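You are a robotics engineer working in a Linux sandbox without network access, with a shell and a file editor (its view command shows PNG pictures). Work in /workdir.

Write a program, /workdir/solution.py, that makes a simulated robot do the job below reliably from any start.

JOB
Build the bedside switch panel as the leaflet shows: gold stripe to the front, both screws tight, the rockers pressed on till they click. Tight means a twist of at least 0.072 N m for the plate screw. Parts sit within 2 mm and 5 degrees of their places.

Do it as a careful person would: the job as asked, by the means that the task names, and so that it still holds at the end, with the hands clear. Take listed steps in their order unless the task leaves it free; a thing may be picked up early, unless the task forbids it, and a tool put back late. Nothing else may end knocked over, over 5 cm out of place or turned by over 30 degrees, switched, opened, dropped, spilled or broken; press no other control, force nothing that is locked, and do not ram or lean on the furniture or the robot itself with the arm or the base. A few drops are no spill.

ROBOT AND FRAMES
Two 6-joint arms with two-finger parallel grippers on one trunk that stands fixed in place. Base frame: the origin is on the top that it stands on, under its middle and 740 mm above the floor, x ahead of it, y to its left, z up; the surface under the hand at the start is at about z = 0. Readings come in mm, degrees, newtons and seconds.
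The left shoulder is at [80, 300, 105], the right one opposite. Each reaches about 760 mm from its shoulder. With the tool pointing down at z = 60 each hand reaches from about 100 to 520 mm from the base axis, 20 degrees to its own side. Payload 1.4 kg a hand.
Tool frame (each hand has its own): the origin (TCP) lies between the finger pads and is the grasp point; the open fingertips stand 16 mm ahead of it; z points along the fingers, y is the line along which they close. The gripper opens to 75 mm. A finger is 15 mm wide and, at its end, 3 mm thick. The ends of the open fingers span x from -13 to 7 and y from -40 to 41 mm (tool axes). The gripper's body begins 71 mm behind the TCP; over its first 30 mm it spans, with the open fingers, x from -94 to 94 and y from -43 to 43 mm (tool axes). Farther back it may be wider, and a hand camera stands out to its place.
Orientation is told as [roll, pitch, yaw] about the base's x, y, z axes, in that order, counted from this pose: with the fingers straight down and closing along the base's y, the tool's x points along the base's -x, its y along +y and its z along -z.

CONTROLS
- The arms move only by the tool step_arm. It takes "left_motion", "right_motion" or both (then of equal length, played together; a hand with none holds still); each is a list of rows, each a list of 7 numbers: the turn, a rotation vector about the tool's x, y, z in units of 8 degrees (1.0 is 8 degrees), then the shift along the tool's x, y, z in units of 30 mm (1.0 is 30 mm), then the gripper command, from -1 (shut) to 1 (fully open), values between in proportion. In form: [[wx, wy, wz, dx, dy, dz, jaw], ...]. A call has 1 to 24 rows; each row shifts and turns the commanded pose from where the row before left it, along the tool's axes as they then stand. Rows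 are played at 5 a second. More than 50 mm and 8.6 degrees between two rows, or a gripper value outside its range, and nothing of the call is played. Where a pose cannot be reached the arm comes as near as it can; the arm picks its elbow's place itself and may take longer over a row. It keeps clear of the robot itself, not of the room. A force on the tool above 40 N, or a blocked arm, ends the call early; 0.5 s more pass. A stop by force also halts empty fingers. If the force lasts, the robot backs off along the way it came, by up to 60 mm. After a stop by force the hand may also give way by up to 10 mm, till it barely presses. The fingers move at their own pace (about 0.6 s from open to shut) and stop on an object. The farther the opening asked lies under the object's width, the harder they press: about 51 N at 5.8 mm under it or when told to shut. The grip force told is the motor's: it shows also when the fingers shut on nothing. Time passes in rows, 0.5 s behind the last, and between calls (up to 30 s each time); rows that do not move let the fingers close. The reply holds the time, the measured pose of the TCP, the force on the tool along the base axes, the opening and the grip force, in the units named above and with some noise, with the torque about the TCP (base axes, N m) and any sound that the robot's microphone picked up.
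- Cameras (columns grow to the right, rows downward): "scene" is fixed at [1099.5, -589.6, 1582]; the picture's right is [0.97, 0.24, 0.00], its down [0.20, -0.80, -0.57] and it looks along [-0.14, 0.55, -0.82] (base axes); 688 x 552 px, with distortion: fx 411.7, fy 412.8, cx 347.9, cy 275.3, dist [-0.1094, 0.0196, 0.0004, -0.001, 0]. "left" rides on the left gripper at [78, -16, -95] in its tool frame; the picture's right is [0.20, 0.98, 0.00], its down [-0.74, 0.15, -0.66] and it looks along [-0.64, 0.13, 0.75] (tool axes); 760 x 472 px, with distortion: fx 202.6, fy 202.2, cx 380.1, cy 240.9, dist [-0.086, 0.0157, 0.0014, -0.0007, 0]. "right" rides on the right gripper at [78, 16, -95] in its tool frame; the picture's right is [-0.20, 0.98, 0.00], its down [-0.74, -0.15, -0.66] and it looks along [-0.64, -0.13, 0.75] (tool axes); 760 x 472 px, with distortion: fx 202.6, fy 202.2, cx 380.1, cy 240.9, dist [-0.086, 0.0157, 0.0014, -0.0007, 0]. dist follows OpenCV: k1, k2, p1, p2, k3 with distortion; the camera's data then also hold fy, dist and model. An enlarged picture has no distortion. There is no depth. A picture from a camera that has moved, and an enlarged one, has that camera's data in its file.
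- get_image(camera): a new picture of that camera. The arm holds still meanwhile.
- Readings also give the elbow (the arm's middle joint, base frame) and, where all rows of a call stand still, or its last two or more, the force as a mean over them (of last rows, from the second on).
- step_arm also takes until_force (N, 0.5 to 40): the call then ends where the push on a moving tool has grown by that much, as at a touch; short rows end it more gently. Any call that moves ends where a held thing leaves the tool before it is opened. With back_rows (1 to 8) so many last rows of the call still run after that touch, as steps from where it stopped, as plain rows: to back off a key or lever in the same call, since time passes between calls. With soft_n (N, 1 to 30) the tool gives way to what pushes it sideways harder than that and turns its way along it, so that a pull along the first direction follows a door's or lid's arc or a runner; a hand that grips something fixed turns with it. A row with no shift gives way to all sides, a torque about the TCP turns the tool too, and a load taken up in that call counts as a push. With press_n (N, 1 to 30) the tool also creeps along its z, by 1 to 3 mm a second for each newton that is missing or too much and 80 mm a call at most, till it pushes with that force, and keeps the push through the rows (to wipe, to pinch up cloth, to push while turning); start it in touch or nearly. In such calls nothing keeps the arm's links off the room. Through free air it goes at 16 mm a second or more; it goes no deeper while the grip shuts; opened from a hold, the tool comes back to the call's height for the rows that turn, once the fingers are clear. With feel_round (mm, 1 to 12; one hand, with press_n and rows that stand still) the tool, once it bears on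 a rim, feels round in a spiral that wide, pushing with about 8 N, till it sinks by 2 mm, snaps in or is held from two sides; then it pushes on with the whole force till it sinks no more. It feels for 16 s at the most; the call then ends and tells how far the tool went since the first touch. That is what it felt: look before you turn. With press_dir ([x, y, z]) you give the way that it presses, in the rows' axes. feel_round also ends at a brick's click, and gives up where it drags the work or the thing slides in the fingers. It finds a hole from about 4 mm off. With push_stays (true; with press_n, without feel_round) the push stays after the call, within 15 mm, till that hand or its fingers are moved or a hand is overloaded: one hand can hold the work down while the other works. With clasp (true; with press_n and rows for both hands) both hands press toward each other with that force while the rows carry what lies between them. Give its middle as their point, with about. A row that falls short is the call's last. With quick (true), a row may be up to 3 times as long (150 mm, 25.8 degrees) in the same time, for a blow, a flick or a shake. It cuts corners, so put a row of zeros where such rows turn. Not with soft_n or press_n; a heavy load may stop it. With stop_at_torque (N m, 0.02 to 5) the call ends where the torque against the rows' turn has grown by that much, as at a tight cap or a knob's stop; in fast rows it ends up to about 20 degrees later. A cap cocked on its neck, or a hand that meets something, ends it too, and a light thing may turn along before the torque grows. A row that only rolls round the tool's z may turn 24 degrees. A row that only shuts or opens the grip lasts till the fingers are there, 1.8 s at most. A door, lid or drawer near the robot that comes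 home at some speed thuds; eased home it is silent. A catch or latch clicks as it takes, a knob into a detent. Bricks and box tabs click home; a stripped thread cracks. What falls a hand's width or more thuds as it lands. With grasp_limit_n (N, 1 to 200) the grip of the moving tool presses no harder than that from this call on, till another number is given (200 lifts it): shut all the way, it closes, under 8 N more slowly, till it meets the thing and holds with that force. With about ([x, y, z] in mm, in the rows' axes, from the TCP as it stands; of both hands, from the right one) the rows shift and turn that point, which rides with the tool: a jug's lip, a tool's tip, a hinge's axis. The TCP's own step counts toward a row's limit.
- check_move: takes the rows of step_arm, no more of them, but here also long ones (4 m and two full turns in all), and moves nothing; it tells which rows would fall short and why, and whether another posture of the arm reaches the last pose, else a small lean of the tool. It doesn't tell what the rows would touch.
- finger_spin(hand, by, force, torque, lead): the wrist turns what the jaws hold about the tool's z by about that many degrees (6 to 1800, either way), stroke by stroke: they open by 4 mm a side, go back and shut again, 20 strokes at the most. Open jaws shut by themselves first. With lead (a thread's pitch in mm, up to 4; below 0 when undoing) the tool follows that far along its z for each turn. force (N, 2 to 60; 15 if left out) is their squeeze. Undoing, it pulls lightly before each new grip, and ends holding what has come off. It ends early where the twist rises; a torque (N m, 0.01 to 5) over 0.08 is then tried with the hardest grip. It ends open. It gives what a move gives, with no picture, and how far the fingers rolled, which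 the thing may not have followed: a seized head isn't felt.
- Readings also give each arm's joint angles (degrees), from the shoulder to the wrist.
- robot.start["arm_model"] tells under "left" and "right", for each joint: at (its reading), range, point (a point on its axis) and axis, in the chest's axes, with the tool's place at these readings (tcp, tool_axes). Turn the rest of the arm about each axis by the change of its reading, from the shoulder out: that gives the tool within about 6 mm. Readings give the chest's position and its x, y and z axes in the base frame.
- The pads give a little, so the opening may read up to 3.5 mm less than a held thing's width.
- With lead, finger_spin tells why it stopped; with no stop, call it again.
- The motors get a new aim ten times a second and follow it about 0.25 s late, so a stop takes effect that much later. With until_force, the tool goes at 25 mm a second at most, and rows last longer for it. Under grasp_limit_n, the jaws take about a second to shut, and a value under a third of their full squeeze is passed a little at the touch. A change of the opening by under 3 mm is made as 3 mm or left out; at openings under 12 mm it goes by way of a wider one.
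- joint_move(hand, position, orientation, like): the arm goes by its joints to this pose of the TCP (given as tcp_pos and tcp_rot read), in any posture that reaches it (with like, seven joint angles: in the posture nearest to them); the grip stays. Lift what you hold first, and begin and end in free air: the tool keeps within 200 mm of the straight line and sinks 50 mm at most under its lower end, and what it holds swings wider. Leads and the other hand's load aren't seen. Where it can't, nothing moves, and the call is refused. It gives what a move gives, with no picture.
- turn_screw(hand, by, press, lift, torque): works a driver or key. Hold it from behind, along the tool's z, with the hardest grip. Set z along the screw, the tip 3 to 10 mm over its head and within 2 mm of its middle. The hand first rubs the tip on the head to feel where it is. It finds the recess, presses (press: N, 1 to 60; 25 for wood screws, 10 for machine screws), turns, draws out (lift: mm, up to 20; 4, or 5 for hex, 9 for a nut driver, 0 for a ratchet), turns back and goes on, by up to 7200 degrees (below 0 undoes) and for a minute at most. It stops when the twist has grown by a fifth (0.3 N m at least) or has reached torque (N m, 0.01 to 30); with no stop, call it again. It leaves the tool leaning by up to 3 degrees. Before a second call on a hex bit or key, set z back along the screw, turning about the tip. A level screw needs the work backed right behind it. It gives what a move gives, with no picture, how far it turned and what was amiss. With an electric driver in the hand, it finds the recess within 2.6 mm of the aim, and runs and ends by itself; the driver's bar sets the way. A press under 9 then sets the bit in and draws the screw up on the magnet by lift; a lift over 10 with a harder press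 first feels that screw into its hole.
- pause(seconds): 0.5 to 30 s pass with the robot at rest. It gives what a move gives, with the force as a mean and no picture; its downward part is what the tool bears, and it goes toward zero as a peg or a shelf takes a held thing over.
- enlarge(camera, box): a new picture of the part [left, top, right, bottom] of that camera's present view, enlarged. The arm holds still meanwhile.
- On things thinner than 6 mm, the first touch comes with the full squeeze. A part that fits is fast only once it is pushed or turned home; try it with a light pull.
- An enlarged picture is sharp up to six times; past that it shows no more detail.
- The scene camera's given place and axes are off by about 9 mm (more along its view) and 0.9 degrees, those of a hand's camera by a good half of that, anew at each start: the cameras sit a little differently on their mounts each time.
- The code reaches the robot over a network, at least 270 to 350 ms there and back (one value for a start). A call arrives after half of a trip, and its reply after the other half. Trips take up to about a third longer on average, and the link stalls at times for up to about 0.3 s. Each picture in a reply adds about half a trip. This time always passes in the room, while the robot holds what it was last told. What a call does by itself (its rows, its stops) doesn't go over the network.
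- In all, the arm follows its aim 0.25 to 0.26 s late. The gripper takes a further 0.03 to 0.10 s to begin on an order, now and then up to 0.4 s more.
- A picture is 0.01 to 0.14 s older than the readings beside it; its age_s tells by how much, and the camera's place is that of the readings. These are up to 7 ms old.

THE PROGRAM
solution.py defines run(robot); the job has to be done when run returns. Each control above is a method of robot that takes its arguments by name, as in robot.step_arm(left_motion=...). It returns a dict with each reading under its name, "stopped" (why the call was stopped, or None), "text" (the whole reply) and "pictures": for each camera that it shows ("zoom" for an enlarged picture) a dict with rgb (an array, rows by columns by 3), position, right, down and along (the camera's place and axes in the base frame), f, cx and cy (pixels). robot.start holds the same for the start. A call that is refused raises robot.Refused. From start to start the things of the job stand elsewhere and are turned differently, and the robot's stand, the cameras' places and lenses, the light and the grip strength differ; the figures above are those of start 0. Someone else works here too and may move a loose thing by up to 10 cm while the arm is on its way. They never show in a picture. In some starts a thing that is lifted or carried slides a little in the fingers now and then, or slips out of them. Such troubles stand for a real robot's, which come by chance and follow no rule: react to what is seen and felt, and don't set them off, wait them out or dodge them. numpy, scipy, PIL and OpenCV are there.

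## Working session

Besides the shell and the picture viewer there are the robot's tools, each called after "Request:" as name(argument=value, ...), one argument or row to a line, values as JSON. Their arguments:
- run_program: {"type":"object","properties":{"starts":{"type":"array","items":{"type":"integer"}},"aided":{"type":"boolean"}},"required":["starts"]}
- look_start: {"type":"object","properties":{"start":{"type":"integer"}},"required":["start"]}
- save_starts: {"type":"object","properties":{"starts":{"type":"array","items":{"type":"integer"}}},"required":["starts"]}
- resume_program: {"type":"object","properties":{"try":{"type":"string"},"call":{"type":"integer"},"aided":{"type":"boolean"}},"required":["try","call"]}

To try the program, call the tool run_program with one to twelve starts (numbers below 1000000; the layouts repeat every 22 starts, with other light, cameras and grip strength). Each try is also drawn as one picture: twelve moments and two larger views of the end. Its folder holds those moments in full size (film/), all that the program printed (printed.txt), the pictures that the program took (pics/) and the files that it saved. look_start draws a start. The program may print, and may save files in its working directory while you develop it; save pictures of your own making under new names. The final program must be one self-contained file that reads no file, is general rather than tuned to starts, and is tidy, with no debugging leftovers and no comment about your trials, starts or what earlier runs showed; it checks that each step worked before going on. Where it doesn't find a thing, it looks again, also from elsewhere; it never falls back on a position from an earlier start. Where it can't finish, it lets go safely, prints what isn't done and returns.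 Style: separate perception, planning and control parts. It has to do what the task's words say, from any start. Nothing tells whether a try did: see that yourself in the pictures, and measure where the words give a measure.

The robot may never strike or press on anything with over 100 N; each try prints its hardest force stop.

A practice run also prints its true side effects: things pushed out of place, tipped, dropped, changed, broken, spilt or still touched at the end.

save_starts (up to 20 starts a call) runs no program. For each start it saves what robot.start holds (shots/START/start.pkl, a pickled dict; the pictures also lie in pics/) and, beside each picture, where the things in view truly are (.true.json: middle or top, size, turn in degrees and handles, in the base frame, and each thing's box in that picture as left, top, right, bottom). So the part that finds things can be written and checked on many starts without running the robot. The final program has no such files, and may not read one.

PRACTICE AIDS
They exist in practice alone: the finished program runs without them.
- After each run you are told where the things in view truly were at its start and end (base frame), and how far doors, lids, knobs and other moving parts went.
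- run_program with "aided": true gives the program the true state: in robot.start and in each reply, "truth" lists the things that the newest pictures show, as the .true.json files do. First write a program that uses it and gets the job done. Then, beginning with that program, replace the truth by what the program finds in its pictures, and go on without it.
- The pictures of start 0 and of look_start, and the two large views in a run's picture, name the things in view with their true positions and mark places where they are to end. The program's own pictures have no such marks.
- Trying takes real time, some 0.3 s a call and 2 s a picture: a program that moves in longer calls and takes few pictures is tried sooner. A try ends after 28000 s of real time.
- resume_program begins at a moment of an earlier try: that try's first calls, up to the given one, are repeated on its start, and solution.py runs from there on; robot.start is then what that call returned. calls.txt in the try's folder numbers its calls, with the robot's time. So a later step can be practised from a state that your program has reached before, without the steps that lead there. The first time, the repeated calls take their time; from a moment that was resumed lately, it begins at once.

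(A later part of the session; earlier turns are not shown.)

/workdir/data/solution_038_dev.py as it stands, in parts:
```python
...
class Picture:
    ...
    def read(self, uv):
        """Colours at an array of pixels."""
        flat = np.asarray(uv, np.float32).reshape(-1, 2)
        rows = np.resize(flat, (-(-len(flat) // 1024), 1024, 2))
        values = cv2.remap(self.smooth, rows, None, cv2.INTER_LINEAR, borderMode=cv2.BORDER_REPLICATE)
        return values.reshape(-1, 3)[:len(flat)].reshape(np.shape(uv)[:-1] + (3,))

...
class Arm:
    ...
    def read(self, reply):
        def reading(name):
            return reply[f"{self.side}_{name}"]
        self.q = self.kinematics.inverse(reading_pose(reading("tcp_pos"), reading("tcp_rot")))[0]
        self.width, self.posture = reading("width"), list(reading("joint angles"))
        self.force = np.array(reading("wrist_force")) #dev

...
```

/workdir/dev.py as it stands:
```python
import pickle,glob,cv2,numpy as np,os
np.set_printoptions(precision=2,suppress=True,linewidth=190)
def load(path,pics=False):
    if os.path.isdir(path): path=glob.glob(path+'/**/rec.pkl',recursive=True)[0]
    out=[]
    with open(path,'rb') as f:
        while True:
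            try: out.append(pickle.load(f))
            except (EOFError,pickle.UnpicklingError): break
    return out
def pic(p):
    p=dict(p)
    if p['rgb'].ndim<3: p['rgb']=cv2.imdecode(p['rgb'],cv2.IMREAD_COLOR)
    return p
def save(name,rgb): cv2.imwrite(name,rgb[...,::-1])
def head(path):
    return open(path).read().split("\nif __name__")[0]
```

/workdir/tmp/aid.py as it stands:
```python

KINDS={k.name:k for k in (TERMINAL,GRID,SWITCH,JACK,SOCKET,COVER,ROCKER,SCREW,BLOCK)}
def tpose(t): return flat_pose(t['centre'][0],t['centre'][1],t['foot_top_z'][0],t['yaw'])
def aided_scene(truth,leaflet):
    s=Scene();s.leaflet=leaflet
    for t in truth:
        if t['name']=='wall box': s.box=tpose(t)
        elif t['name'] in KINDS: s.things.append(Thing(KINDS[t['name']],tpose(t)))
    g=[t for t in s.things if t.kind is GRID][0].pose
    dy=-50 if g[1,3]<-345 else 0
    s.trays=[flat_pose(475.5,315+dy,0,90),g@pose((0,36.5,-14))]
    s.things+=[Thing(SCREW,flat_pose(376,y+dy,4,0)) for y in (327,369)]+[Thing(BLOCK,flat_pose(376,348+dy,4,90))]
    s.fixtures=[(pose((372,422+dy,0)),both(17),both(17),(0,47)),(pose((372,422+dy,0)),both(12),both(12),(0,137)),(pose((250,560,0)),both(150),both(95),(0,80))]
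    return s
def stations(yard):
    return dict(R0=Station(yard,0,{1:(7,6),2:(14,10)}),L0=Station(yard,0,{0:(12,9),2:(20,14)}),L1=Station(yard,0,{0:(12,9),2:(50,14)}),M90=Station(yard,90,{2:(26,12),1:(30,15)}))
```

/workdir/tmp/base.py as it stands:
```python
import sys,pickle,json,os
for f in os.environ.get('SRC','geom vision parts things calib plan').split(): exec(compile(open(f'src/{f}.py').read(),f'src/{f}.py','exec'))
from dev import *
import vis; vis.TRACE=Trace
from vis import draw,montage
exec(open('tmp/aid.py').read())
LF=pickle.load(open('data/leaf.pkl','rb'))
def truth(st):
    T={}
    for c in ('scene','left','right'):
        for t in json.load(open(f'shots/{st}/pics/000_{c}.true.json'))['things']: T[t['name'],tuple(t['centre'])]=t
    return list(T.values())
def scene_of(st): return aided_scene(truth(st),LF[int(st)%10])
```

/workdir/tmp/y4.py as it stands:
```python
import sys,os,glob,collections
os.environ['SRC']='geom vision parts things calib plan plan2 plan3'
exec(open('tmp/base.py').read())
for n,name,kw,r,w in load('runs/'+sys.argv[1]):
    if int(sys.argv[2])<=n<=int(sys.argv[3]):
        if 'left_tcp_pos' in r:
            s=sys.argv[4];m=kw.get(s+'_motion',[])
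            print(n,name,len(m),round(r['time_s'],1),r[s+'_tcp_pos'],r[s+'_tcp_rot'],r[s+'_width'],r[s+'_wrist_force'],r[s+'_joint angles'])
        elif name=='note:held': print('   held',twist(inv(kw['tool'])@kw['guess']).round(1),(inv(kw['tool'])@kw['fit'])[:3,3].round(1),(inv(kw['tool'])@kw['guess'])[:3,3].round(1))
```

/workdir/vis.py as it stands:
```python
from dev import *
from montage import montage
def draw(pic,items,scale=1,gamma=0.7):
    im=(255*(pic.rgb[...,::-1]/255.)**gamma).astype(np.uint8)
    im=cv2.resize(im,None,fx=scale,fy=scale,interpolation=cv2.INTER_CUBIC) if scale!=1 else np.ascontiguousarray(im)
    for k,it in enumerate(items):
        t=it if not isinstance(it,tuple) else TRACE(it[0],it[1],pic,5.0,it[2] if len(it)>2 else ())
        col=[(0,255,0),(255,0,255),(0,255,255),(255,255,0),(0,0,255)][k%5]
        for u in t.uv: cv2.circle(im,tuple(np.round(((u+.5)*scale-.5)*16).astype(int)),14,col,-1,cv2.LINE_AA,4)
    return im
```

```bash
cd /workdir; cat > tmp/k2.py <<'E'
import sys,os,glob,collections
os.environ['SRC']='geom vision parts things calib'
exec(open('tmp/base.py').read())
for a in sys.argv[1:]:
    run,m=a.split(':')
    for n,name,kw,r,w in load('runs/038_start'+run):
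        if n==int(m) and r.get('text'): print(run,n,r['stopped'][:230])
E
./py tmp/k2.py 110:39 110:504 113:80 115:703 122:61 122:638 123:671 127:686 131:471; ./py tmp/a1.py 038_start122 612 690 | cut -c1-170 | grep -v "^.... *seat"
```

```text
110 39 stopped in row 4 (right hand): the arm was blocked; the commanded pose is now the measured one
110 504 stopped in row 1 (right hand): the force on the tool passed its limit at 40 N (the readings are from after the stop); the commanded pose is now the measured one
113 80 stopped in row 6 (right hand): the arm was blocked; the commanded pose is now the measured one
115 703 stopped in row 4 (right hand): the arm was blocked (hand on something outside); the commanded pose is now the measured one
122 61 stopped in row 8 (right hand): the arm was blocked; the commanded pose is now the measured one
122 638 stopped in row 4 (left hand): the force on the tool passed its limit at 40 N (the readings are from after the stop); the commanded pose is now the measured one
123 671 stopped in row 6 (left hand): the force on the tool passed its limit at 40 N (the readings are from after the stop); the commanded pose is now the measured one
127 686 stopped in row 4 (left hand): the held thing left the tool; the commanded pose is now the measured one
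131 471 stopped in row 1 (right hand): the force on the tool passed its limit at 40 N (the readings are from after the stop); the commanded pose is now the measured one
619 stroke turned=169.41 turns=4.71 tip=(1.1 2.9 0.3) lag=-1.15 torque=5.00 grip=55.40 width=7.70
623 check screw 0.4 -0.0 2.3 0.0 0.0 -0.0 | 0.32 37
626 stroke turned=169.70 turns=5.18 tip=(1.1 4.7 0.7) lag=-0.72 torque=1.00 grip=56.00 width=7.70
632 stroke turned=169.51 turns=5.65 tip=(1.2 4.4 0.0) lag=-0.74 torque=2.00 grip=55.80 width=7.80
638 step_arm stopped in row 4 (left hand): the force on the tool passed its limit at 40 N (the readings are from after the stop); the commanded pose is now the measured o
644 misgrip width=0.00
648 check screw 0.0 -0.0 6.1 -0.0 0.0 0.0 | 0.32 33
658 misgrip width=0.00
661 check screw 0.1 0.0 9.1 -0.0 0.0 -0.0 | 0.22 50
667 misgrip width=0.00
670 check screw 0.1 0.0 8.7 -0.0 0.0 -0.0 | 0.19 47
676 misgrip width=0.00
679 check screw 0.2 0.0 8.6 -0.0 0.0 -0.0 | 0.19 48
684 misgrip width=0.00
```

```bash
cd /workdir; cat > tmp/k3.py <<'E'
import sys,os,glob
os.environ['SRC']='geom vision parts things calib plan plan2 plan3'
exec(open('tmp/base.py').read())
for run,L in pickle.load(open(sys.argv[1],'rb')):
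    s=''
    for n,name,kw in L:
        if name=='spin': s+=f"\n{run[14:]:>4} g"
        if name=='stroke':
            if s.endswith('g'): s+=f"{kw['grip']:.0f} "
            if kw['turns']>5.4 or kw['lag']==0: s+=(f"[{kw['turns']:.2f}]" if kw['lag']==0 else f"{kw['turns']:.1f}:{-kw['lag']:.1f}")+' '
            else: s+='.'
    print(s[1:])
E
./py tmp/k3.py data/notes38.pkl | cut -c1-250; ./py tmp/k3.py data/notes37.pkl | cut -c1-250
```

```text
 110 g51 ...........5.7:1.0 6.1:1.3 [6.14] [6.15] 
 110 g51 ......[2.89] [2.98] ..[4.13] [4.16] [4.18] .[4.68] [4.71] .5.7:0.8 [5.68] 6.1:1.7 6.6:1.8 7.1:1.8 [7.10] [7.25] 7.7:1.6 [7.73] 8.2:1.4 
 111 g59 ...........5.7:0.7 6.1:1.8 [6.26] 
 111 g59 ...........5.7:1.1 6.1:2.0 [6.22] 
 113 g60 ...........5.7:1.5 6.1:1.8 [6.14] 
 113 g60 ...........5.7:1.0 [6.13] 6.6:2.2 [6.69] 
 115 g59 ...........5.7:0.8 6.1:1.6 [6.33] 
 115 g59 ...........5.7:1.2 6.1:1.4 6.6:1.3 7.1:1.3 7.6:1.5 [7.58] [7.63] 
 118 g60 ...........5.7:0.9 6.1:0.9 6.6:1.4 [6.75] 
 118 g60 ...........5.7:1.3 6.1:2.1 [6.21] 
 121 g52 ...........5.7:1.1 6.1:1.7 6.6:1.7 
 121 g52 ...........5.6:1.1 6.1:2.0 6.6:1.7 
 122 g56 ...........5.6:0.7 
 122 g56 6.1:1.8 [6.21] 
 122 g56 ...........5.6:1.1 6.1:2.1 [6.14] 
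 123 g49 .....[2.50] ......5.8:1.2 6.3:2.0 [6.32] 
 123 g50 ...........5.7:1.2 6.1:1.9 6.6:1.8 
 127 g57 ...........5.6:1.2 6.1:1.8 [6.42] 6.9:2.0 
 127 g57 ...........5.7:0.8 6.1:1.2 6.6:1.8 [6.78] 
 128 g57 ...........5.7:0.7 6.1:1.7 [6.26] 
 128 g57 ...........5.7:0.8 6.1:0.3 6.6:1.5 [6.86] 
 130 g51 ...........5.7:1.0 6.1:1.3 6.6:1.4 
 130 g51 .......[3.72] ..[5.00] 5.5:0.8 [5.91] 6.4:1.9 
 131 g60 ...........5.7:0.9 [6.08] [6.13] 
 131 g60 ...........5.7:1.0 6.1:2.0 [6.19] [6.33] 6.8:1.3 [6.80] [6.81] 
 100 g56 ...........5.6:1.1 6.1:1.7 [6.34] 
 100 g56 ...........5.7:1.1 6.1:1.4 [6.37] 6.8:2.2 
 101 g50 ...........5.6:1.2 6.1:2.2 6.6:1.8 
 101 g50 ...........5.6:1.6 6.1:2.3 
 108 g51 ...........5.7:0.8 6.1:2.2 6.6:1.9 
 108 g51 ...........5.7:1.0 6.1:1.4 6.6:2.2 
  88 g51 .....[2.60] .....5.4:1.1 5.9:1.3 6.4:1.5 [6.61] [6.63] 
  88 g51 ..[1.30] .....[3.73] ...5.6:1.0 6.1:1.1 [6.24] [6.39] 6.9:1.7 7.3:1.5 7.8:2.0 [8.01] 
  89 g60 ...........5.7:1.0 6.1:1.6 [6.20] 
  89 g59 ...........5.7:0.6 6.1:1.6 [6.13] 
  90 g53 ...........5.7:0.7 6.1:1.2 [6.30] 
  90 g54 .................5.5:0.5 5.8:0.4 6.1:0.8 [6.18] [6.25] 
  91 g60 ...........5.6:1.2 6.1:2.2 [6.21] 6.7:1.8 
  91 g60 ...........5.6:1.1 6.1:1.6 [6.17] 
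  92 g59 ...........5.7:2.1 6.1:2.5 6.6:2.1 7.1:1.8 7.5:2.4 8.0:2.2 
  92 g59 ........[3.92] ...5.8:1.3 6.3:1.9 6.8:1.4 7.2:1.4 [7.23] [7.24] 

  96 g60 ...........5.7:1.3 6.1:0.6 6.6:1.5 [6.72] 
  96 g60 .......[3.49] ....5.8:1.1 6.3:2.1 [6.37] [6.40] [6.43] 6.9:1.8 [6.94] [6.98] 
  97 g56 ...........5.7:1.0 6.1:1.6 [6.31] 
  97 g56 ........[3.82] ...5.7:1.3 6.2:2.0 [6.18] 
  99 g52 ....[2.00] .......5.8:1.3 6.2:2.3 [6.70] [6.89] 
  99 g52 ...........5.7:0.9 6.1:1.5 6.6:1.8 
```

```bash
cd /workdir; ./py tmp/y4.py 038_start122 620 648 left | cut -c1-150; ./py tmp/a1.py 038_start122 600 650 | grep "seat\|land" | cut -c1-150;  ./py tmp/a2.py 038_start122 3 500 623 648 661
```

```text
620 step_arm 2 1435.5 [374.9, 158.0, 73.2] [-1.1, 2.3, -96.7] 17.7 [2.6, -2.3, 2.6] [31.7, 22.3, 0.0, 90.1, 69.6, 91.6, -64.9]
621 step_arm 15 1439.4 [374.6, 151.3, 72.5] [1.2, 1.9, -3.9] 17.7 [3.5, -1.3, 0.4] [23.2, 28.9, 0.0, 80.6, 72.8, 90.5, 19.3]
622 step_arm 14 1443.0 [378.3, 150.5, 70.7] [2.0, -0.7, 73.6] 17.7 [2.7, -1.7, -0.1] [18.3, 19.4, 0.0, 94.1, 68.5, 90.6, 91.9]
624 step_arm 2 1445.2 [377.8, 150.8, 70.7] [2.1, -0.6, 73.8] 7.7 [2.3, -1.1, 0.4] [18.2, 19.3, 0.0, 94.2, 68.6, 90.5, 92.0]
625 step_arm 15 1450.1 [371.5, 153.5, 73.2] [1.6, 2.7, -19.2] 7.7 [-2.6, 1.4, 1.2] [25.1, 29.2, 0.0, 80.1, 73.5, 91.3, 5.9]
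626 step_arm 14 1453.7 [374.9, 159.3, 73.7] [-1.2, 2.5, -96.5] 7.7 [3.6, -1.3, 2.7] [31.6, 22.3, 0.0, 90.0, 69.8, 91.8, -64.9]
627 step_arm 2 1455.7 [375.3, 160.3, 73.7] [-1.2, 2.6, -96.4] 17.7 [0.4, 0.3, -0.6] [31.4, 22.3, 0.0, 90.0, 69.9, 91.9, -64.9]
628 step_arm 15 1459.5 [376.1, 151.5, 72.5] [1.1, 1.5, -3.8] 17.7 [4.0, -2.0, 1.3] [23.0, 28.8, 0.0, 80.7, 72.4, 90.5, 19.3]
629 step_arm 14 1463.2 [377.8, 150.8, 69.7] [2.1, -0.5, 73.6] 17.7 [3.4, -1.4, 1.3] [18.2, 19.4, 0.0, 94.4, 68.4, 90.5, 91.8]
630 step_arm 2 1464.7 [377.9, 150.8, 69.7] [2.1, -0.6, 74.0] 7.8 [3.4, -0.8, 1.6] [18.2, 19.3, 0.0, 94.5, 68.3, 90.5, 92.2]
631 step_arm 15 1470.1 [371.8, 153.4, 72.6] [1.5, 2.7, -18.9] 7.8 [-3.8, 2.7, 2.0] [25.0, 29.3, 0.0, 80.1, 73.5, 91.2, 6.0]
632 step_arm 14 1473.7 [375.0, 159.3, 73.0] [-1.1, 2.1, -96.3] 7.8 [1.0, -1.0, 3.1] [31.4, 22.1, 0.0, 90.4, 69.4, 91.5, -64.8]
633 step_arm 2 1475.6 [375.3, 160.3, 73.2] [-1.1, 2.2, -96.1] 17.9 [-0.4, -0.9, -0.4] [31.3, 22.2, 0.0, 90.3, 69.5, 91.5, -64.8]
634 step_arm 15 1479.5 [375.4, 152.1, 72.6] [1.2, 1.7, -3.7] 17.9 [3.3, -1.5, 1.1] [23.0, 28.8, 0.0, 80.7, 72.6, 90.6, 19.3]
635 step_arm 14 1483.2 [379.0, 151.7, 69.9] [2.1, -0.7, 73.8] 17.9 [4.0, -0.9, 0.4] [18.1, 19.5, 0.0, 94.2, 68.4, 90.6, 91.9]
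636 step_arm 4 1484.8 [377.4, 152.2, 77.8] [2.3, -1.4, 73.8] 17.9 [0.2, 0.8, -0.9] [18.3, 19.1, 0.0, 92.8, 70.5, 91.3, 92.1]
637 joint_move 0 1485.9 [377.1, 151.1, 77.9] [2.3, -1.4, 73.9] 17.9 [0.2, 0.8, -2.0] [18.6, 19.1, 0.0, 92.8, 70.5, 91.3, 92.5]
638 step_arm 4 1488.1 [384.7, 147.0, 69.9] [0.6, -1.1, 73.6] 17.9 [-0.7, -0.8, 1.4] [18.7, 19.7, 0.0, 93.9, 67.1, 91.1, 92.3]
639 step_arm 4 1489.8 [376.3, 151.9, 76.2] [2.1, -1.2, 73.6] 17.9 [0.8, -0.1, -2.5] [18.4, 18.8, 0.0, 93.6, 69.8, 91.1, 92.0]
640 joint_move 0 1490.9 [376.5, 151.4, 76.1] [2.1, -1.2, 73.6] 17.9 [0.5, -0.2, 0.0] [18.4, 18.8, 0.0, 93.5, 69.8, 91.1, 92.1]
641 step_arm 4 1492.5 [371.4, 151.8, 69.8] [2.3, -0.9, 73.5] 17.9 [3.3, -0.9, 0.7] [18.5, 18.2, 0.0, 95.9, 68.2, 90.8, 92.0]
642 step_arm 4 1494.1 [376.3, 151.4, 77.4] [2.4, -1.1, 73.5] 17.9 [-3.5, -0.2, -1.3] [18.4, 19.0, 0.0, 93.0, 70.4, 91.0, 92.0]
643 step_arm 4 1495.8 [375.9, 151.3, 69.8] [2.4, -1.4, 73.3] 17.9 [0.4, -1.1, 1.8] [18.6, 19.2, 0.0, 94.4, 68.7, 91.3, 92.0]
644 step_arm 2 1497.2 [376.8, 151.3, 69.2] [2.1, -1.3, 73.4] 0.0 [1.2, -0.8, 5.6] [18.5, 19.2, 0.0, 94.6, 68.3, 91.2, 92.0]
645 step_arm 2 1498.7 [375.4, 152.1, 69.3] [2.5, -1.3, 73.2] 18.0 [0.1, -0.1, 5.1] [18.5, 19.2, 0.0, 94.6, 68.7, 91.2, 91.7]
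646 step_arm 5 1500.5 [375.0, 151.2, 83.8] [2.6, -1.3, 73.0] 18.0 [-0.1, -0.1, -1.8] [18.6, 18.9, 0.0, 91.7, 72.0, 91.2, 91.7]
600 seat screw 0.1 0.8 -0.1 -0.0 -0.0 0.1 | 0.82 267
623 seat screw 0.0 -0.5 0.1 0.0 0.0 -0.2 | 0.82 264
647 seat screw 4.4 3.0 0.3 -0.0 -0.0 -1.0 | 0.18 263
648 seat screw 18.7 3.8 -0.0 -0.0 -0.0 -6.7 | 0.51 242
```

View /workdir/tmp/m1.png

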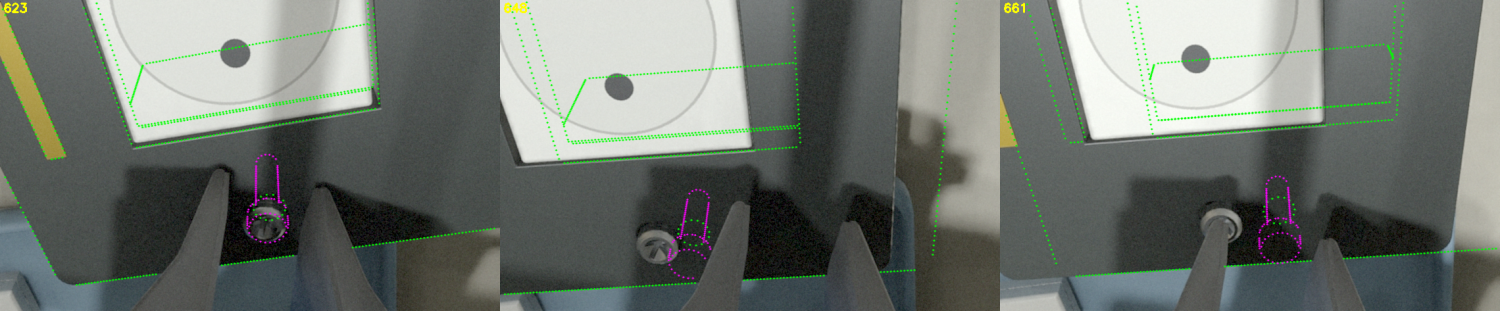

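```bash
cd /workdir && ls && wc -l src/*.py && cat src/screw.py
```

```text
data
dev.py
ed.py
lint.py
mk.sh
mkx.sh
montage.py
pics
py
runs
shots
show.py
solution.py
src
start0
tmp
vis.py
   286 src/arm.py
   154 src/bench.py
   255 src/build.py
   185 src/calib.py
    42 src/devlog.py
   116 src/find.py
   179 src/geom.py
   100 src/job.py
   152 src/parts.py
   105 src/plan.py
   234 src/plan2.py
   119 src/plan3.py
   221 src/screw.py
   186 src/survey.py
   195 src/things.py
   340 src/vision.py
  2869 total


# ======================================================================================
# Control: the screws
# ======================================================================================


class Finisher(Builder):
    """Runs the screws in with the fingers."""

    THREAD, PITCH = SHANK - (COVER_TOP - LEDGE), 0.8
    TIGHT, TOO_TIGHT = 0.072, 0.17

    def __init__(self, robot):
        super().__init__(robot)
        self.turns, self.twists = 0.0, []

    def sight_screw(self, arm, block, hole):
        """Where the tip of the screw in this hole of the block is, as the arm's camera sees it from here."""
        shape = Shape().add(BLOCK.shape)
        for at in self.scene.racked:
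            shape.add(SCREW.shape, pose(at))
        for shift in (5, 12):
            shot = arm.look(apply(block.pose, np.vstack([BLOCK.corners_out(shift, shift + 2, 0), BLOCK.corners + 17 * Z])))
            fit = spot(arm.calibration, shot, shape, block.pose, shift, shift)
            self.robot.note('sight', kind=BLOCK.name, guess=block.pose, fit=fit.pose, support=fit.support, amount=fit.amount, camera=shot.camera, tool=arm.tool, width=arm.width) #dev
            if fit.support > 0.28 + shift / 200:
                break
        else:
            raise Trouble("the screws' block is not where it was")
        block.pose = level_pose(fit.pose, block.pose[2, 3])
        own = refine(SCREW.shape, pose(apply(fit.pose, hole)), shot.pictures, [0.5, 0.5] + [0.05] * 4, [(BLOCK.shape, fit.pose)], reach=1)
        self.robot.note('sight', kind=SCREW.name, guess=pose(apply(fit.pose, hole)), fit=own.pose, support=own.support, amount=own.amount, camera=shot.camera, tool=arm.tool, width=arm.width) #dev
        return own.pose[:3, 3]

    def screw_in_hand(self, arm, held, shot):
        tool = shot.camera @ inv(arm.calibration.lens)
        fit = spot_held_screw(shot, tool, held)
        self.robot.note('held', kind=SCREW.name, guess=tool @ held, fit=fit.pose, support=fit.support, amount=fit.amount, camera=shot.camera, tool=tool, width=arm.width) #dev
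        if not arm.holding:
            raise Trouble("the screw is not in the hand")
        return inv(tool) @ fit.pose if fit.support > 0.3 else held

    def take_screw(self, arm, grip):
        """Draw a screw out of its block and return its pose in the tool's frame."""
        scene, deeper, opening = self.scene, shifted(grip.pose, -2.5 * Z), 22
        if not scene.loose(BLOCK) or not scene.racked:
            raise Trouble("no screw is found")
        block, hole = scene.loose(BLOCK)[0], scene.racked[0]
        tip, obstacles = apply(block.pose, hole), scene.obstacles(hole)

        def room(yaw):
            poses = [flat_pose(*(tip + h * Z), yaw) @ deeper for h in (6, 30)]
            return min(min(arm.margin(T) - 4, arm.clearance(T, obstacles, opening), 9) for T in poses)

        yaw = max(range(-180, 180, 10), key=lambda yaw: room(yaw) - abs(yaw) / 100)
        self.robot.note('screwpick', yaw=yaw, room=room(yaw)) #dev
        self.use(arm).opening = opening
        arm.travel(shifted(flat_pose(*tip, yaw) @ deeper, 28 * Z), scene.obstacles())
        T = flat_pose(*self.sight_screw(arm, block, hole), yaw)
        arm.land(T @ deeper, shifted(T @ deeper, 12 * Z), TIP, (1.2, 1.0))
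        if not self.grip_head(arm):
            scene.racked = scene.racked[::-1] if len(scene.racked) > 1 else [other for other in BLOCK_HOLES if other is not hole]
            raise Trouble("the screw was not gripped")
        held = inv(arm.tool) @ T
        held[1, 3] = 0
        arm.take(hole)
        arm.carry(SCREW, held)
        arm.glide(shifted(arm.tool, 30 * Z), 8)
        return self.screw_in_hand(arm, held, arm.look(apply(arm.tool @ held, SCREW.corners_out(8, 8, 4))))

    @staticmethod
    def grip_head(arm):
        arm.fingers(0)
        return abs(arm.width - 2 * HEAD + 0.8) < 2.0

    def see_hole(self, arm, seat, hole, shift, held=None):
        """A picture of the cover round a screw's seat, and that seat's pose in it; `hole` is the pose expected."""
        near = apply(hole, [(-np.sign(seat[0, 3]) * x, y, SHANK) for x in (-18, 32) for y in both(44)])
        others = [] if held is None else [(SCREW.shape, arm.tool @ held)]
        shape = Shape().add(self.scene.assembly_shape(only=COVER), inv(seat))
        for reach in (shift, 12):
            shot = arm.look(np.vstack([near] + [apply(T, SCREW.corners) for _, T in others]))
            fit = spot(arm.calibration, shot, shape, hole, reach, reach / 4 + 0.5, others)
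            self.robot.note('seat', kind=SCREW.name, guess=hole, fit=fit.pose, support=fit.support, amount=fit.amount, camera=shot.camera, tool=arm.tool, width=arm.width, held=held, seat=seat, inside=[(COVER.name, COVER.seats[0])]) #dev
            if fit.support > 0.45:
                return shot, fit.pose
        raise Trouble("the cover is not where it was")

    def start_screw(self, arm, seat, spin, held):
        """Bring a held screw to its thread, if need be after finding the box anew; returns the seat's pose as the arm sees it."""
        for attempt in range(4):
            try:
                return self.lower_screw(arm, seat, spin, held)
            except Trouble:
                print(self.robot.n, sys.exc_info()[1]) #dev
                if not arm.holding or attempt == 3:
                    raise
                arm.glide(arm.over(arm.tool, 25))
                self.see_box(arm, 15, 6)

    def lower_screw(self, arm, seat, spin, held):
        """Lower a held screw through the cover and the grid."""
        def over(height, aside=(0, 0)):
            return flat_pose(*(hole[:3, 3] + (*aside, height)), spin.first) @ inv(held)

        def offset():
            return (arm.tool @ held - hole)[:3, 3]

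        hole, rests = self.scene.box @ seat, 0
        arm.travel(arm.over(over(SHANK), 16), self.scene.obstacles(arm.taken[0]))
        hole = self.see_hole(arm, seat, hole, 5, held)[1]
        for attempt in range(12):
            aside = rot("z", 137 * rests)[:2, 0] * np.clip(0.5 * rests - 1, 0, 2.5)
            arm.land(over(SHANK + 3, aside), over(SHANK + 11, aside), held[:3, 3], (0.9, 1.2))
            shot, hole = self.see_hole(arm, seat, hole, 1.5, held)
            held = self.screw_in_hand(arm, held, shot)
            log = [offset()] #dev
            arm.glide(over(SHANK - 4, aside), 3)
            log.append(offset()) #dev
            if offset()[2] > SHANK - 2.2:
                # The tip rests on the cover, which shows how far along the line of sight it truly is.
                shot, hole = self.see_hole(arm, seat, hole, 1.5, held)
                ray = (arm.tool @ held - shot.camera)[:3, 3]
                slide = 0.7 * np.clip(SHANK - offset()[2], -2, 2) * ray / ray[2]
                held, rests = self.screw_in_hand(arm, inv(arm.tool) @ shifted(arm.tool @ held, slide), shot), rests + 1
                log += [slide, offset()] #dev
                self.robot.note('insert', kind=SCREW.name, log=np.array(log), short=-1) #dev
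                continue
            for trial in range(4):
                if trial == 2:
                    arm.bear([rot("z", angle) @ (1.8, 0, -2.5) for angle in range(0, 721, 45)] + [-2 * Z], held[:3, 3])
                elif trial:
                    aside = np.clip(aside - 0.7 * offset()[:2], -2.5, 2.5)
                    arm.glide(over(offset()[2] + 3, aside), 3)
                arm.glide(over(self.THREAD - 3, aside), 3)
                log.append(offset()) #dev
                if offset()[2] < self.THREAD + 2.2:
                    self.robot.note('insert', kind=SCREW.name, log=np.array(log), short=0) #dev
                    return hole
            self.robot.note('insert', kind=SCREW.name, log=np.array(log), short=-2) #dev
        raise Trouble("the screw does not find its hole")

    def screw_height(self, arm, seat, hole):
        """How far a screw's head stands above the cover, and its seat's pose as the arm sees it."""
        shot, hole = self.see_hole(arm, seat, hole, 1.5)
        fit = locate(SCREW.shape, pose(hole[:3, 3] + 4 * Z), shot.pictures, lattice(x=(0.5, 0.5), y=(0.5, 0.5), z=(6, 0.5)), 0.5,
                     [0.4, 0.4, 5, 0.05, 0.05, 0.05], [(COVER.shape, hole @ inv(seat) @ COVER.seats[0])])
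        self.robot.note('check', kind=SCREW.name, guess=pose(hole[:3, 3]), fit=fit.pose, support=fit.support, amount=fit.amount, camera=shot.camera, tool=arm.tool, width=arm.width) #dev
        return fit.pose[2, 3] - hole[2, 3], hole

    @staticmethod
    def sweep(arm, spin, point, angles, push=0.0, **options):
        path = [arm.joints(spin.tool(point, turned)) for turned in np.linspace(*angles, 15)[1:]]
        return arm.drive(path, 38, [arm.bias(-push * Z, TIP, q) for q in path], **options)

    def stroke(self, arm, spin, point):
        """Grip a screw's head, turn it, note the wrist's twist, open and go back; returns the turns made."""
        if arm.opening:
            miss = arm.miss(spin.tool(point), TIP)[:3]
            if np.hypot(*miss[:2]) > 2 or abs(miss[2]) > 1.2:
                arm.land(spin.tool(point), spin.tool(point + 7 * Z), TIP, (1.5, 1.0))
            if not self.grip_head(arm):
                self.robot.note('misgrip', width=arm.width) #dev
                arm.release(spin.OPEN, 12)
                return 0.0
        done = self.sweep(arm, spin, point, (0, spin.sweep), 2.5, stop_at_torque=self.TOO_TIGHT)
        angle = wrap(spin.first - yaw_of(arm.tool @ inv(spin.grip.pose)) - 90) + 90
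        if done:
            self.twists.append(abs(arm.lag[5]) * Arm.STIFFNESS[5])
        elif self.twists and "torque" in (arm.stopped or ""):
            self.twists.append(np.median(self.twists) + 1.2 * self.TIGHT)
        r = self.robot._last #dev
        self.robot.note('stroke', turned=angle, turns=self.turns + angle / 360, tip=(arm.tool @ inv(spin.grip.pose))[:3, 3] - point, lag=arm.lag[5], torque=r['left_torque'][2] * 100, grip=r['left_grasp_force'], width=arm.width) #dev
        arm.fingers(spin.OPEN)
        lifted = not done or arm.sent > 3 * Arm.SUMMED
        if lifted:
            arm.glide(shifted(arm.tool, 12 * Z))
            arm.resume()
        self.sweep(arm, spin, point + (12 if lifted else 0.5) * Z, (angle, 0))
        return angle / 360

    def firm(self):
        """Whether the whole thread has been run down and the last strokes met a twist beyond that of the free ones."""
        spare = self.turns - self.THREAD / self.PITCH
        if spare < -0.25 or not self.twists:
            return False
        return min(self.twists[-2:]) - np.median(self.twists) > self.TIGHT or spare > 2

    def tighten(self, arm, seat, hole, spin):
        """Turn a screw till it is firm and its head is seen to be down."""
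        height, misses = max(self.THREAD - self.PITCH * self.turns, 0), 0
        for count in range(int(14 * 360 / spin.sweep)):
            turns = self.stroke(arm, spin, hole[:3, 3] + max(height - 2.5, 0.3) * Z)
            self.turns, height, misses = self.turns + turns, height - self.PITCH * turns, 0 if turns else misses + 1
            if misses > 4:
                break
            if count % 3 == 0 or not turns or self.firm():
                seen, hole = self.screw_height(arm, seat, hole)
                if self.firm() and seen < min(self.turns - 4.8, 3.5):
                    return
                height = np.clip(seen - 2, height, 10)
        raise Trouble("the screw does not come tight")

    def fit_screw(self, arm, seat):
        scene = self.scene
        spin = best_spinning(scene, arm, seat)
        if spin is None:
            raise Trouble("the screw's hole is out of reach")
        self.robot.note('spin', lean=spin.grip.lean, first=spin.first, sweep=spin.sweep, give=scene.give) #dev
        if scene.seated_at(seat):
            self.use(arm).opening = spin.OPEN
            arm.travel(arm.over(spin.tool((scene.box @ seat)[:3, 3]), 25), scene.obstacles())
            hole = self.see_hole(arm, seat, scene.box @ seat, 5)[1]
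        else:
            hole, screw = self.start_screw(arm, seat, spin, self.take_screw(arm, spin.grip)), Thing(SCREW, None)
            scene.racked.remove(arm.taken[0])
            scene.things.append(screw)
            screw.seat, arm.taken, arm.load, self.turns, self.twists = seat, None, NO_LOAD, 0.0, []
        self.tighten(arm, seat, hole, spin)
        arm.release(spin.OPEN, 20)
```

```bash
cd /workdir && cat src/arm.py src/job.py
```

```text
# ======================================================================================
# Control: one arm with its camera
# ======================================================================================


class Trouble(Exception):
    """A step did not go as it should."""


MISHAPS = Trouble, ArithmeticError, LookupError, RuntimeError, ValueError, cv2.error
MISHAPS = (Exception,) #dev


class Shot:
    """Pictures taken from one posture of an arm."""

    def __init__(self, q, lag, pictures):
        self.q, self.lag, self.pictures, self.camera = q, lag, pictures, None


class Arm:
    """Moves in true poses: it allows for the calibration and leads each joint through its friction."""

    FRICTION = np.array([[0.4, 0.42, 0.45, 0.85, 0.8, 0.85], [0, 0.115, 0.11, 0, 0, 0]])  # degrees, and more for each N m
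    STIFFNESS = np.radians([80.0, 80.0, 80.0, 10.0, 10.0, 10.0])
    LEAST_STEP = np.array([0.08, 0.08, 0.15, 0.05, 0.07, 0.12])
    SUMMED = 8  # calls over which the sum of the rows is trusted

    def __init__(self, robot, side):
        self.robot, self.side = robot, side
        self.kinematics = Kinematics(side)
        self.body, self.snaps, self.leant = Body(self.kinematics), 0, False
        self.note(robot.start)
        self.frame = Picture(robot.start["pictures"][side])
        self.calibration = Calibration(self.kinematics, inv(self.kinematics.forward(self.q)) @ self.frame.told)
        self.survey = Survey(self.calibration)
        self.command, self.in_step, self.sent, self.opening = self.q, False, 0, self.width
        self.trim = np.zeros((2, 6))
        self.taken, self.load, self.strain = None, NO_LOAD, np.zeros(6)

    def read(self, reply):
        def reading(name):
            return reply[f"{self.side}_{name}"]
        self.q = self.kinematics.inverse(reading_pose(reading("tcp_pos"), reading("tcp_rot")))[0]
        self.width, self.posture = reading("width"), list(reading("joint angles"))
        self.force = np.array(reading("wrist_force")) #dev

    def note(self, reply):
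        self.read(reply)
        self.reply, self.stopped, text = reply, reply.get("stopped"), reply.get("text", "")
        self.fell_short = "out of reach" in text
        self.snaps += any("snap" in line or "click" in line for line in text.splitlines() if line.startswith("heard"))
        self.leant |= "leant on" in text

    @property
    def lag(self):
        return self.command - self.q

    @property
    def tool(self):
        return self.calibration.tool(self.q, self.lag)

    def leads(self, q):
        """How far the command must lead each joint to move it backward, and forward."""
        return self.trim + np.outer((-1, 1), self.FRICTION[0] + self.FRICTION[1] * np.abs(self.kinematics.gravity(q)))

    def margin(self, T):
        """Degrees left to the nearest limit at this pose, for the true joints and for their readings."""
        kinematics = self.kinematics
        return min(kinematics.margin(T), kinematics.margin(kinematics.forward(self.calibration.joints(T))))

    def joints(self, T):
        """The joint readings for a pose; where the arm doesn't reach so far, the tool leans about its fingertips."""
        tip = apply(T, TIP)
        across = unit(np.cross(tip - self.kinematics.base, Z))
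        for lean in np.arange(0, 15, 0.5):
            leaning = pose(tip, from_rotvec(lean * across)) @ pose(-tip) @ T
            (true, left), q = self.kinematics.inverse(leaning), self.calibration.joints(leaning)
            if max(true[3], q[3]) < Kinematics.HIGH[3] - 1 and left > 7:
                break
        return q

    def clearance(self, T, obstacles, width, load=None, pad=0.0):
        return self.body.clearance(self.kinematics.inverse(T)[0], width, obstacles, self.load if load is None else load, pad)

    def reaches(self, T, obstacles, width, rise=0.0, spare=0.0, load=None):
        """Whether the tool can stand at T, and `rise` above it, with some room to spare."""
        poses = [shifted(T, dz * Z) for dz in {0.0, rise}]
        return (all(self.kinematics.margin(T) > 2 + spare and self.margin(T) > 2 + spare for T in poses)
                and all(self.clearance(T, obstacles, width, load) > spare for T in poses))

    # ---- pictures

    def aim(self, shot):
        """Place a shot's pictures by the present calibration."""
        tool = self.calibration.tool(shot.q, shot.lag)
        shot.camera = tool @ self.calibration.lens
        for picture in shot.pictures:
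            picture.pose, picture.hidden_by = shot.camera, [(hand_shape(max(self.width, 0)), tool)]
        return shot

    def look(self, *regions):
        """One picture for each region: an enlargement round its points, or the whole view for None."""
        pictures = []
        self.frame.pose = self.tool @ self.calibration.lens
        for points in regions:
            if points is None:
                data = self.robot.get_image(camera=self.side)["pictures"][self.side]
            else:
                uv = self.frame.project(points)
                low = np.clip(uv.min(0) - 3, 0, self.frame.size - 40)
                high = np.clip(uv.max(0) + 3, low + 40, self.frame.size)
                data = self.robot.enlarge(camera=self.side, box=[int(v) for v in (*low, *high)])["pictures"]["zoom"]
            pictures.append(Picture(data))
        self.q = self.kinematics.inverse(pictures[-1].told @ inv(self.calibration.mount))[0]
        return self.aim(Shot(self.q, self.lag, pictures))

    # ---- commands

    def resume(self):
        """Give the commanded pose outright if it is lost or has been summed up from many rows; the hand must be in free air."""
        if self.in_step and self.sent < self.SUMMED:
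            return
        if not self.in_step:
            self.command = np.clip(self.q, Kinematics.LOW + 2, Kinematics.HIGH - 2)
        T = self.kinematics.forward(self.command)
        try:
            self.note(self.robot.joint_move(hand=self.side, position=T[:3, 3].tolist(),
                                            orientation=reading_angles(T).tolist(), like=self.posture))
            self.in_step, self.sent = True, 0
        except self.robot.Refused:
            self.robot.note('refused', why=str(sys.exc_info()[1])) #dev
            self.command = self.command if self.in_step else self.q

    def send(self, commands, **options):
        """Play commanded joint angles, one row each or as many as their step needs. False if it was stopped."""
        rows, last = [], self.command
        for q in np.clip(commands, Kinematics.LOW + 1, Kinematics.HIGH - 1):
            a, b = self.kinematics.forward(last), self.kinematics.forward(q)
            v = twist(inv(a) @ b)
            count = int(max(np.linalg.norm(v[:3]) / 46, np.linalg.norm(v[3:]) / 8.2)) + 1
            for i in range(count):
                v = twist(inv(blend(a, b, i / count)) @ blend(a, b, (i + 1) / count))
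                rows.append([*(v[3:] / 8).tolist(), *(v[:3] / 30).tolist(), float(np.clip(self.opening / 37.5 - 1, -1, 1))])
            last = q
        for part in np.array_split(np.array(rows), -(-len(rows) // 24)):
            self.note(self.robot.step_arm(**{f"{self.side}_motion": part.tolist()}, **options))
            self.sent += 1
            if self.stopped or self.fell_short:
                self.command, self.strain, self.in_step = self.q, np.zeros(6), False
                return False
        self.command = last
        return True

    def drive(self, path, speed, strains=None, **options):
        """Follow joint angles at about `speed` mm a row, slowing toward the end; `strains` lead them against a load."""
        loaded = strains is not None
        strains = np.broadcast_to(strains if loaded else 0.0, np.shape(path))
        path, strains = np.vstack([self.q, path]), np.vstack([strains[:1], strains])
        length = row_cost(self.kinematics, path)
        marks, step = [length[-1]], min(speed, 2.0)
        while marks[-1] > step:
            marks.append(marks[-1] - step)
            step = min(speed, 2.2 * step, max(marks[-1] / 1.6, 6.0))
        leads = self.leads(path[-1])
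        lead = np.clip(self.lag - self.strain, *leads)
        at, commands, run, before = self.q.copy(), [], np.zeros(6), self.strain
        for i, mark in enumerate(marks[::-1]):
            q = np.array([np.interp(mark, length, column) for column in path.T])
            step = (q - at) * (np.abs(q - at) > self.LEAST_STEP)
            lead = np.where(step == 0, lead, leads[(step > 0) * 1, range(6)])
            run = np.where(step * run < 0, step, run + step)
            at = np.where(np.abs(run) > self.LEAST_STEP, q, at)
            self.strain = np.array([np.interp(mark, length, column) for column in strains.T])
            fading = max(0.0, 1 - (i + 1) / min(3, len(marks)))
            commands.append(at + lead + self.strain + fading * (before - self.strain))
        done = self.send(commands + commands[-1:], **options)
        for j in np.flatnonzero((done and not loaded) & (np.abs(run) > 1.5)):
            way, excess = int(run[j] > 0), self.lag[j] - lead[j]
            self.trim[way, j] += 0.2 * excess * (abs(self.trim[way, j] + excess) < 0.7)
        return done

    def travel(self, T, obstacles, speed=36.0):
        """Go to a pose through free air."""
        def room(q, pad):
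            return self.clearance(self.calibration.tool(q), obstacles, max(self.width, self.opening), pad=pad)

        for attempt in range(3):
            self.resume()
            way = next((way for pad in (9, 0) for way in free_ways(self.q, self.joints(T), room, pad)), None)
            if way is None:
                raise Trouble(f"the {self.side} arm has no free way")
            if self.drive(way, speed):
                return
            if self.stopped:
                break
        raise Trouble(f"the {self.side} arm {self.stopped or 'falls short'}")

    def over(self, T, height):
        """The pose over T, by this height or as near to it as the arm reaches."""
        while height > 10 and self.margin(shifted(T, height * Z)) < 2.2:
            height -= 2
        return shifted(T, height * Z)

    def glide(self, T, speed=8.0, push=None, **options):
        """Go straight to a pose; `push` is a force to give on the way and the point of the tool that gives it."""
        here = self.calibration.tool(self.q)
        count = int(np.linalg.norm(T[:3, 3] - here[:3, 3]) / 8) + 2
        way = np.array([self.joints(blend(here, T, t)) for t in np.linspace(0, 1, count)])
        return self.drive(way[1:], speed, push and [self.bias(*push, q) for q in way[1:]], **options)

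    def land(self, T, start, point, within):
        """Go from `start` to a pose in free air, and over again till a point of the tool is this close (sideways, in height)."""
        aim = T
        for attempt in range(4):
            self.glide(start, 12)
            self.resume()
            self.glide(aim, 6)
            miss = self.miss(T, point)[:3]
            self.robot.note('land', miss=miss) #dev
            if np.hypot(*miss[:2]) < within[0] + 0.3 * attempt and abs(miss[2]) < within[1] + 0.3 * attempt:
                break
            aim = shifted(aim, 0.7 * miss)

    def miss(self, T, point):
        """Shift of a point of the tool, and turn, that are still to go."""
        here = self.tool
        return np.r_[apply(T, point) - apply(here, point), rotvec(T[:3, :3] @ here[:3, :3].T)]

    def jacobian(self, point, q=None):
        q = self.q if q is None else q
        pivots, axes, tool = self.kinematics.frames(q + self.calibration.error(q, self.lag))
        return turning(pivots, axes, apply(tool, point))

    def bias(self, load, point, q=None):
        """How far the command must lead the joints for a point of the tool to give this force (and moment, N mm)."""
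        J = self.jacobian(point, q)
        return (J[:3] * 180 / np.pi).T @ load[:3] / 1000 / self.STIFFNESS + J[3:len(load)].T @ load[3:] / 1000 / self.STIFFNESS

    def give(self, direction):
        """Millimetres that the fingertips give way along a direction for each newton."""
        return direction @ self.jacobian(TIP)[:3] @ self.bias(direction, TIP)

    def bear(self, forces, point):
        """Give these forces, one a row, with a point of the tool that is in touch or nearly."""
        strains, (back, forth) = [self.bias(np.array(force, float), point) for force in forces], self.leads(self.q)
        leads = [(forth + back) / 2 + (forth - back) / 2 * np.tanh(s / 0.7) for s in strains]
        self.strain = strains[-1]
        return self.send([self.q + s + lead for s, lead in zip(strains, leads)])

    def shove(self, way, directions, force, most, halt):
        """Take the fingertips through seven poses against a drag of about `force`, giving at `most` so much and halting
        halfway if asked. Returns the drag as felt, or None if they did not get there."""
        done = 0
        for stop in (3, 6, 6, 6) if halt else (6, 6, 6):
            path = [self.joints(T) for T in way[min(done, stop):stop + 1]]
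            if not self.drive(path, 10, [self.bias(force * directions[stop], TIP, q) for q in path]):
                break
            short, done = self.miss(way[stop], TIP)[:3] @ directions[stop], stop + 1
            force = np.clip(force + 0.9 * short / self.give(directions[stop]), 0, most)
            if stop == 6 and short < 2.5:
                return force
        return None

    def fingers(self, opening):
        self.opening = opening
        self.send([self.command] * 2)

    def take(self, thing):
        """Note that the fingers have just shut on a thing, and where."""
        self.taken = thing, self.tool, self.width

    @property
    def holding(self):
        return self.taken is not None and self.width > min(self.taken[2] - 1.5, 3)

    def carry(self, kind, held):
        self.load = np.c_[apply(held, kind.skin), np.full(len(kind.skin), 2.0)]

    def release(self, opening, rise=30):
        """Open the fingers and lift them clear."""
        self.fingers(min(opening, 75))
        self.taken, self.load = None, NO_LOAD
        self.glide(self.over(self.tool, rise), 12)


# ======================================================================================
# The job
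# ======================================================================================

# Stations for the box: its yaw and its gaps to two of the yard's fences, each with the play allowed.
BESIDE_RIGHT = (0, 5), {1: (7, 6), 2: (14, 10)}
BESIDE_LEFT = (0, 5), {0: (12, 9), 2: (20, 14)}
CROSSWISE = (90, 5), {2: (26, 12), 1: (30, 15)}
NEAR_LEFT = (-2, 6.5), {0: (15, 12), 2: (32, 22)}

# The leaflet's steps: the kind of part, which of its seats, the arm and the station.
STEPS = [(TERMINAL, 0, "right", BESIDE_RIGHT), (GRID, 0, "right", BESIDE_RIGHT),
         *((SWITCH, slot, "left", BESIDE_LEFT) for slot in range(5)),
         (JACK, 0, "left", BESIDE_LEFT), (SOCKET, 0, "left", BESIDE_LEFT), (COVER, 0, "right", CROSSWISE),
         (SCREW, 1, "left", CROSSWISE), (SCREW, 0, "left", NEAR_LEFT),
         *((ROCKER, slot, "left", NEAR_LEFT) for slot in range(4, -1, -1))]


class Job(Finisher):
    """Takes the steps in their order, and looks at the table afresh where one fails."""

    ATTEMPTS, PATIENCE = 6, 6000  # for each step; seconds after which a failed step is not tried again
    ELBOW_ROOM = {"right": 24, "left": -18}  # the y at which the leaflet is out of that arm's way

    def __init__(self, robot):
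        super().__init__(robot)
        self.todo, self.station, self.worker = list(STEPS), None, None

    def attempt(self, kind, seat, arm, station, again):
        if kind is not SCREW:
            self.scene.vacate(kind, seat)
        for side in self.arms:
            if side.leant or side is arm and (again or not self.complete(arm, [kind])):
                self.look_round(side)
        last, self.underway = self.underway, None
        if last and not self.complete(arm, [kind]):
            last.thing.seat = last.seat
            self.scene.things.append(last.thing)
            return self.bring_home(self.use(arm), last, None)
        if again or station is not self.station:
            self.see_box(arm if again else self.active, 10, 4)
        in_the_way = (self.leaflets[arm.side][1, 3] - self.ELBOW_ROOM[arm.side]) * arm.kinematics.sign > 11
        if in_the_way and (arm is not self.worker or again == 2):
            if self.station not in (None, station) and not self.scene.holds(COVER):
                self.drag(Station(self.yard, *station))
            self.slide_leaflet(arm, self.ELBOW_ROOM[arm.side])
        self.move_box(station, 2.2 if station is self.station and not again else max(1 - 0.15 * again, 0.6))
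        self.station, self.worker = station, arm
        if self.active is not arm:
            self.see_box(self.use(arm), 10, 4)
        if kind is SCREW:
            self.fit_screw(arm, seat)
        else:
            self.fit_part(arm, kind, seat)

    def take_step(self, kind, index, side, station):
        for again in range(self.ATTEMPTS):
            try:
                self.attempt(kind, kind.seats[index], getattr(self, side), station, again)
                print(f"{kind.name[:2]}{self.robot.n}", end=" ") #dev
                return
            except (*MISHAPS, self.robot.Refused) as trouble:
                where(trouble) #dev
                print(self.robot.n, end=" ") #dev
                print(f"{kind.name}: {trouble}")
                self.empty_hand(self.active)
            if self.active.reply["time_s"] > self.PATIENCE:
                break
        raise Trouble(f"the {kind.name} could not be fitted")

    def work(self):
        self.get_bearings()
        while self.todo:
            self.take_step(*self.todo[0])
            self.todo.pop(0)

    def put_leaflet_back(self):
        for attempt in range(3):
            if self.homes and np.linalg.norm((self.leaflets["left"] - self.homes["left"])[:2, 3]) > 24:
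                self.slide_leaflet(self.left, self.homes["left"][1, 3])

    def stand_back(self):
        if self.active is not None:
            self.empty_hand(self.active)
            self.park(self.active)


def run(robot):
    robot = Rec(robot) #dev
    job = Job(robot)
    for part in (job.work, job.put_leaflet_back, job.stand_back):
        try:
            part()
        except (*MISHAPS, robot.Refused) as trouble:
            where(trouble) #dev
            print(f"Stopped: {trouble}.")
    left = [f"{kind.name} {index + 1}" if len(kind.seats) > 1 else kind.name for kind, index, _, _ in job.todo]
    print(f"Not done: {', '.join(left)}." if left else "The panel is built.")
```

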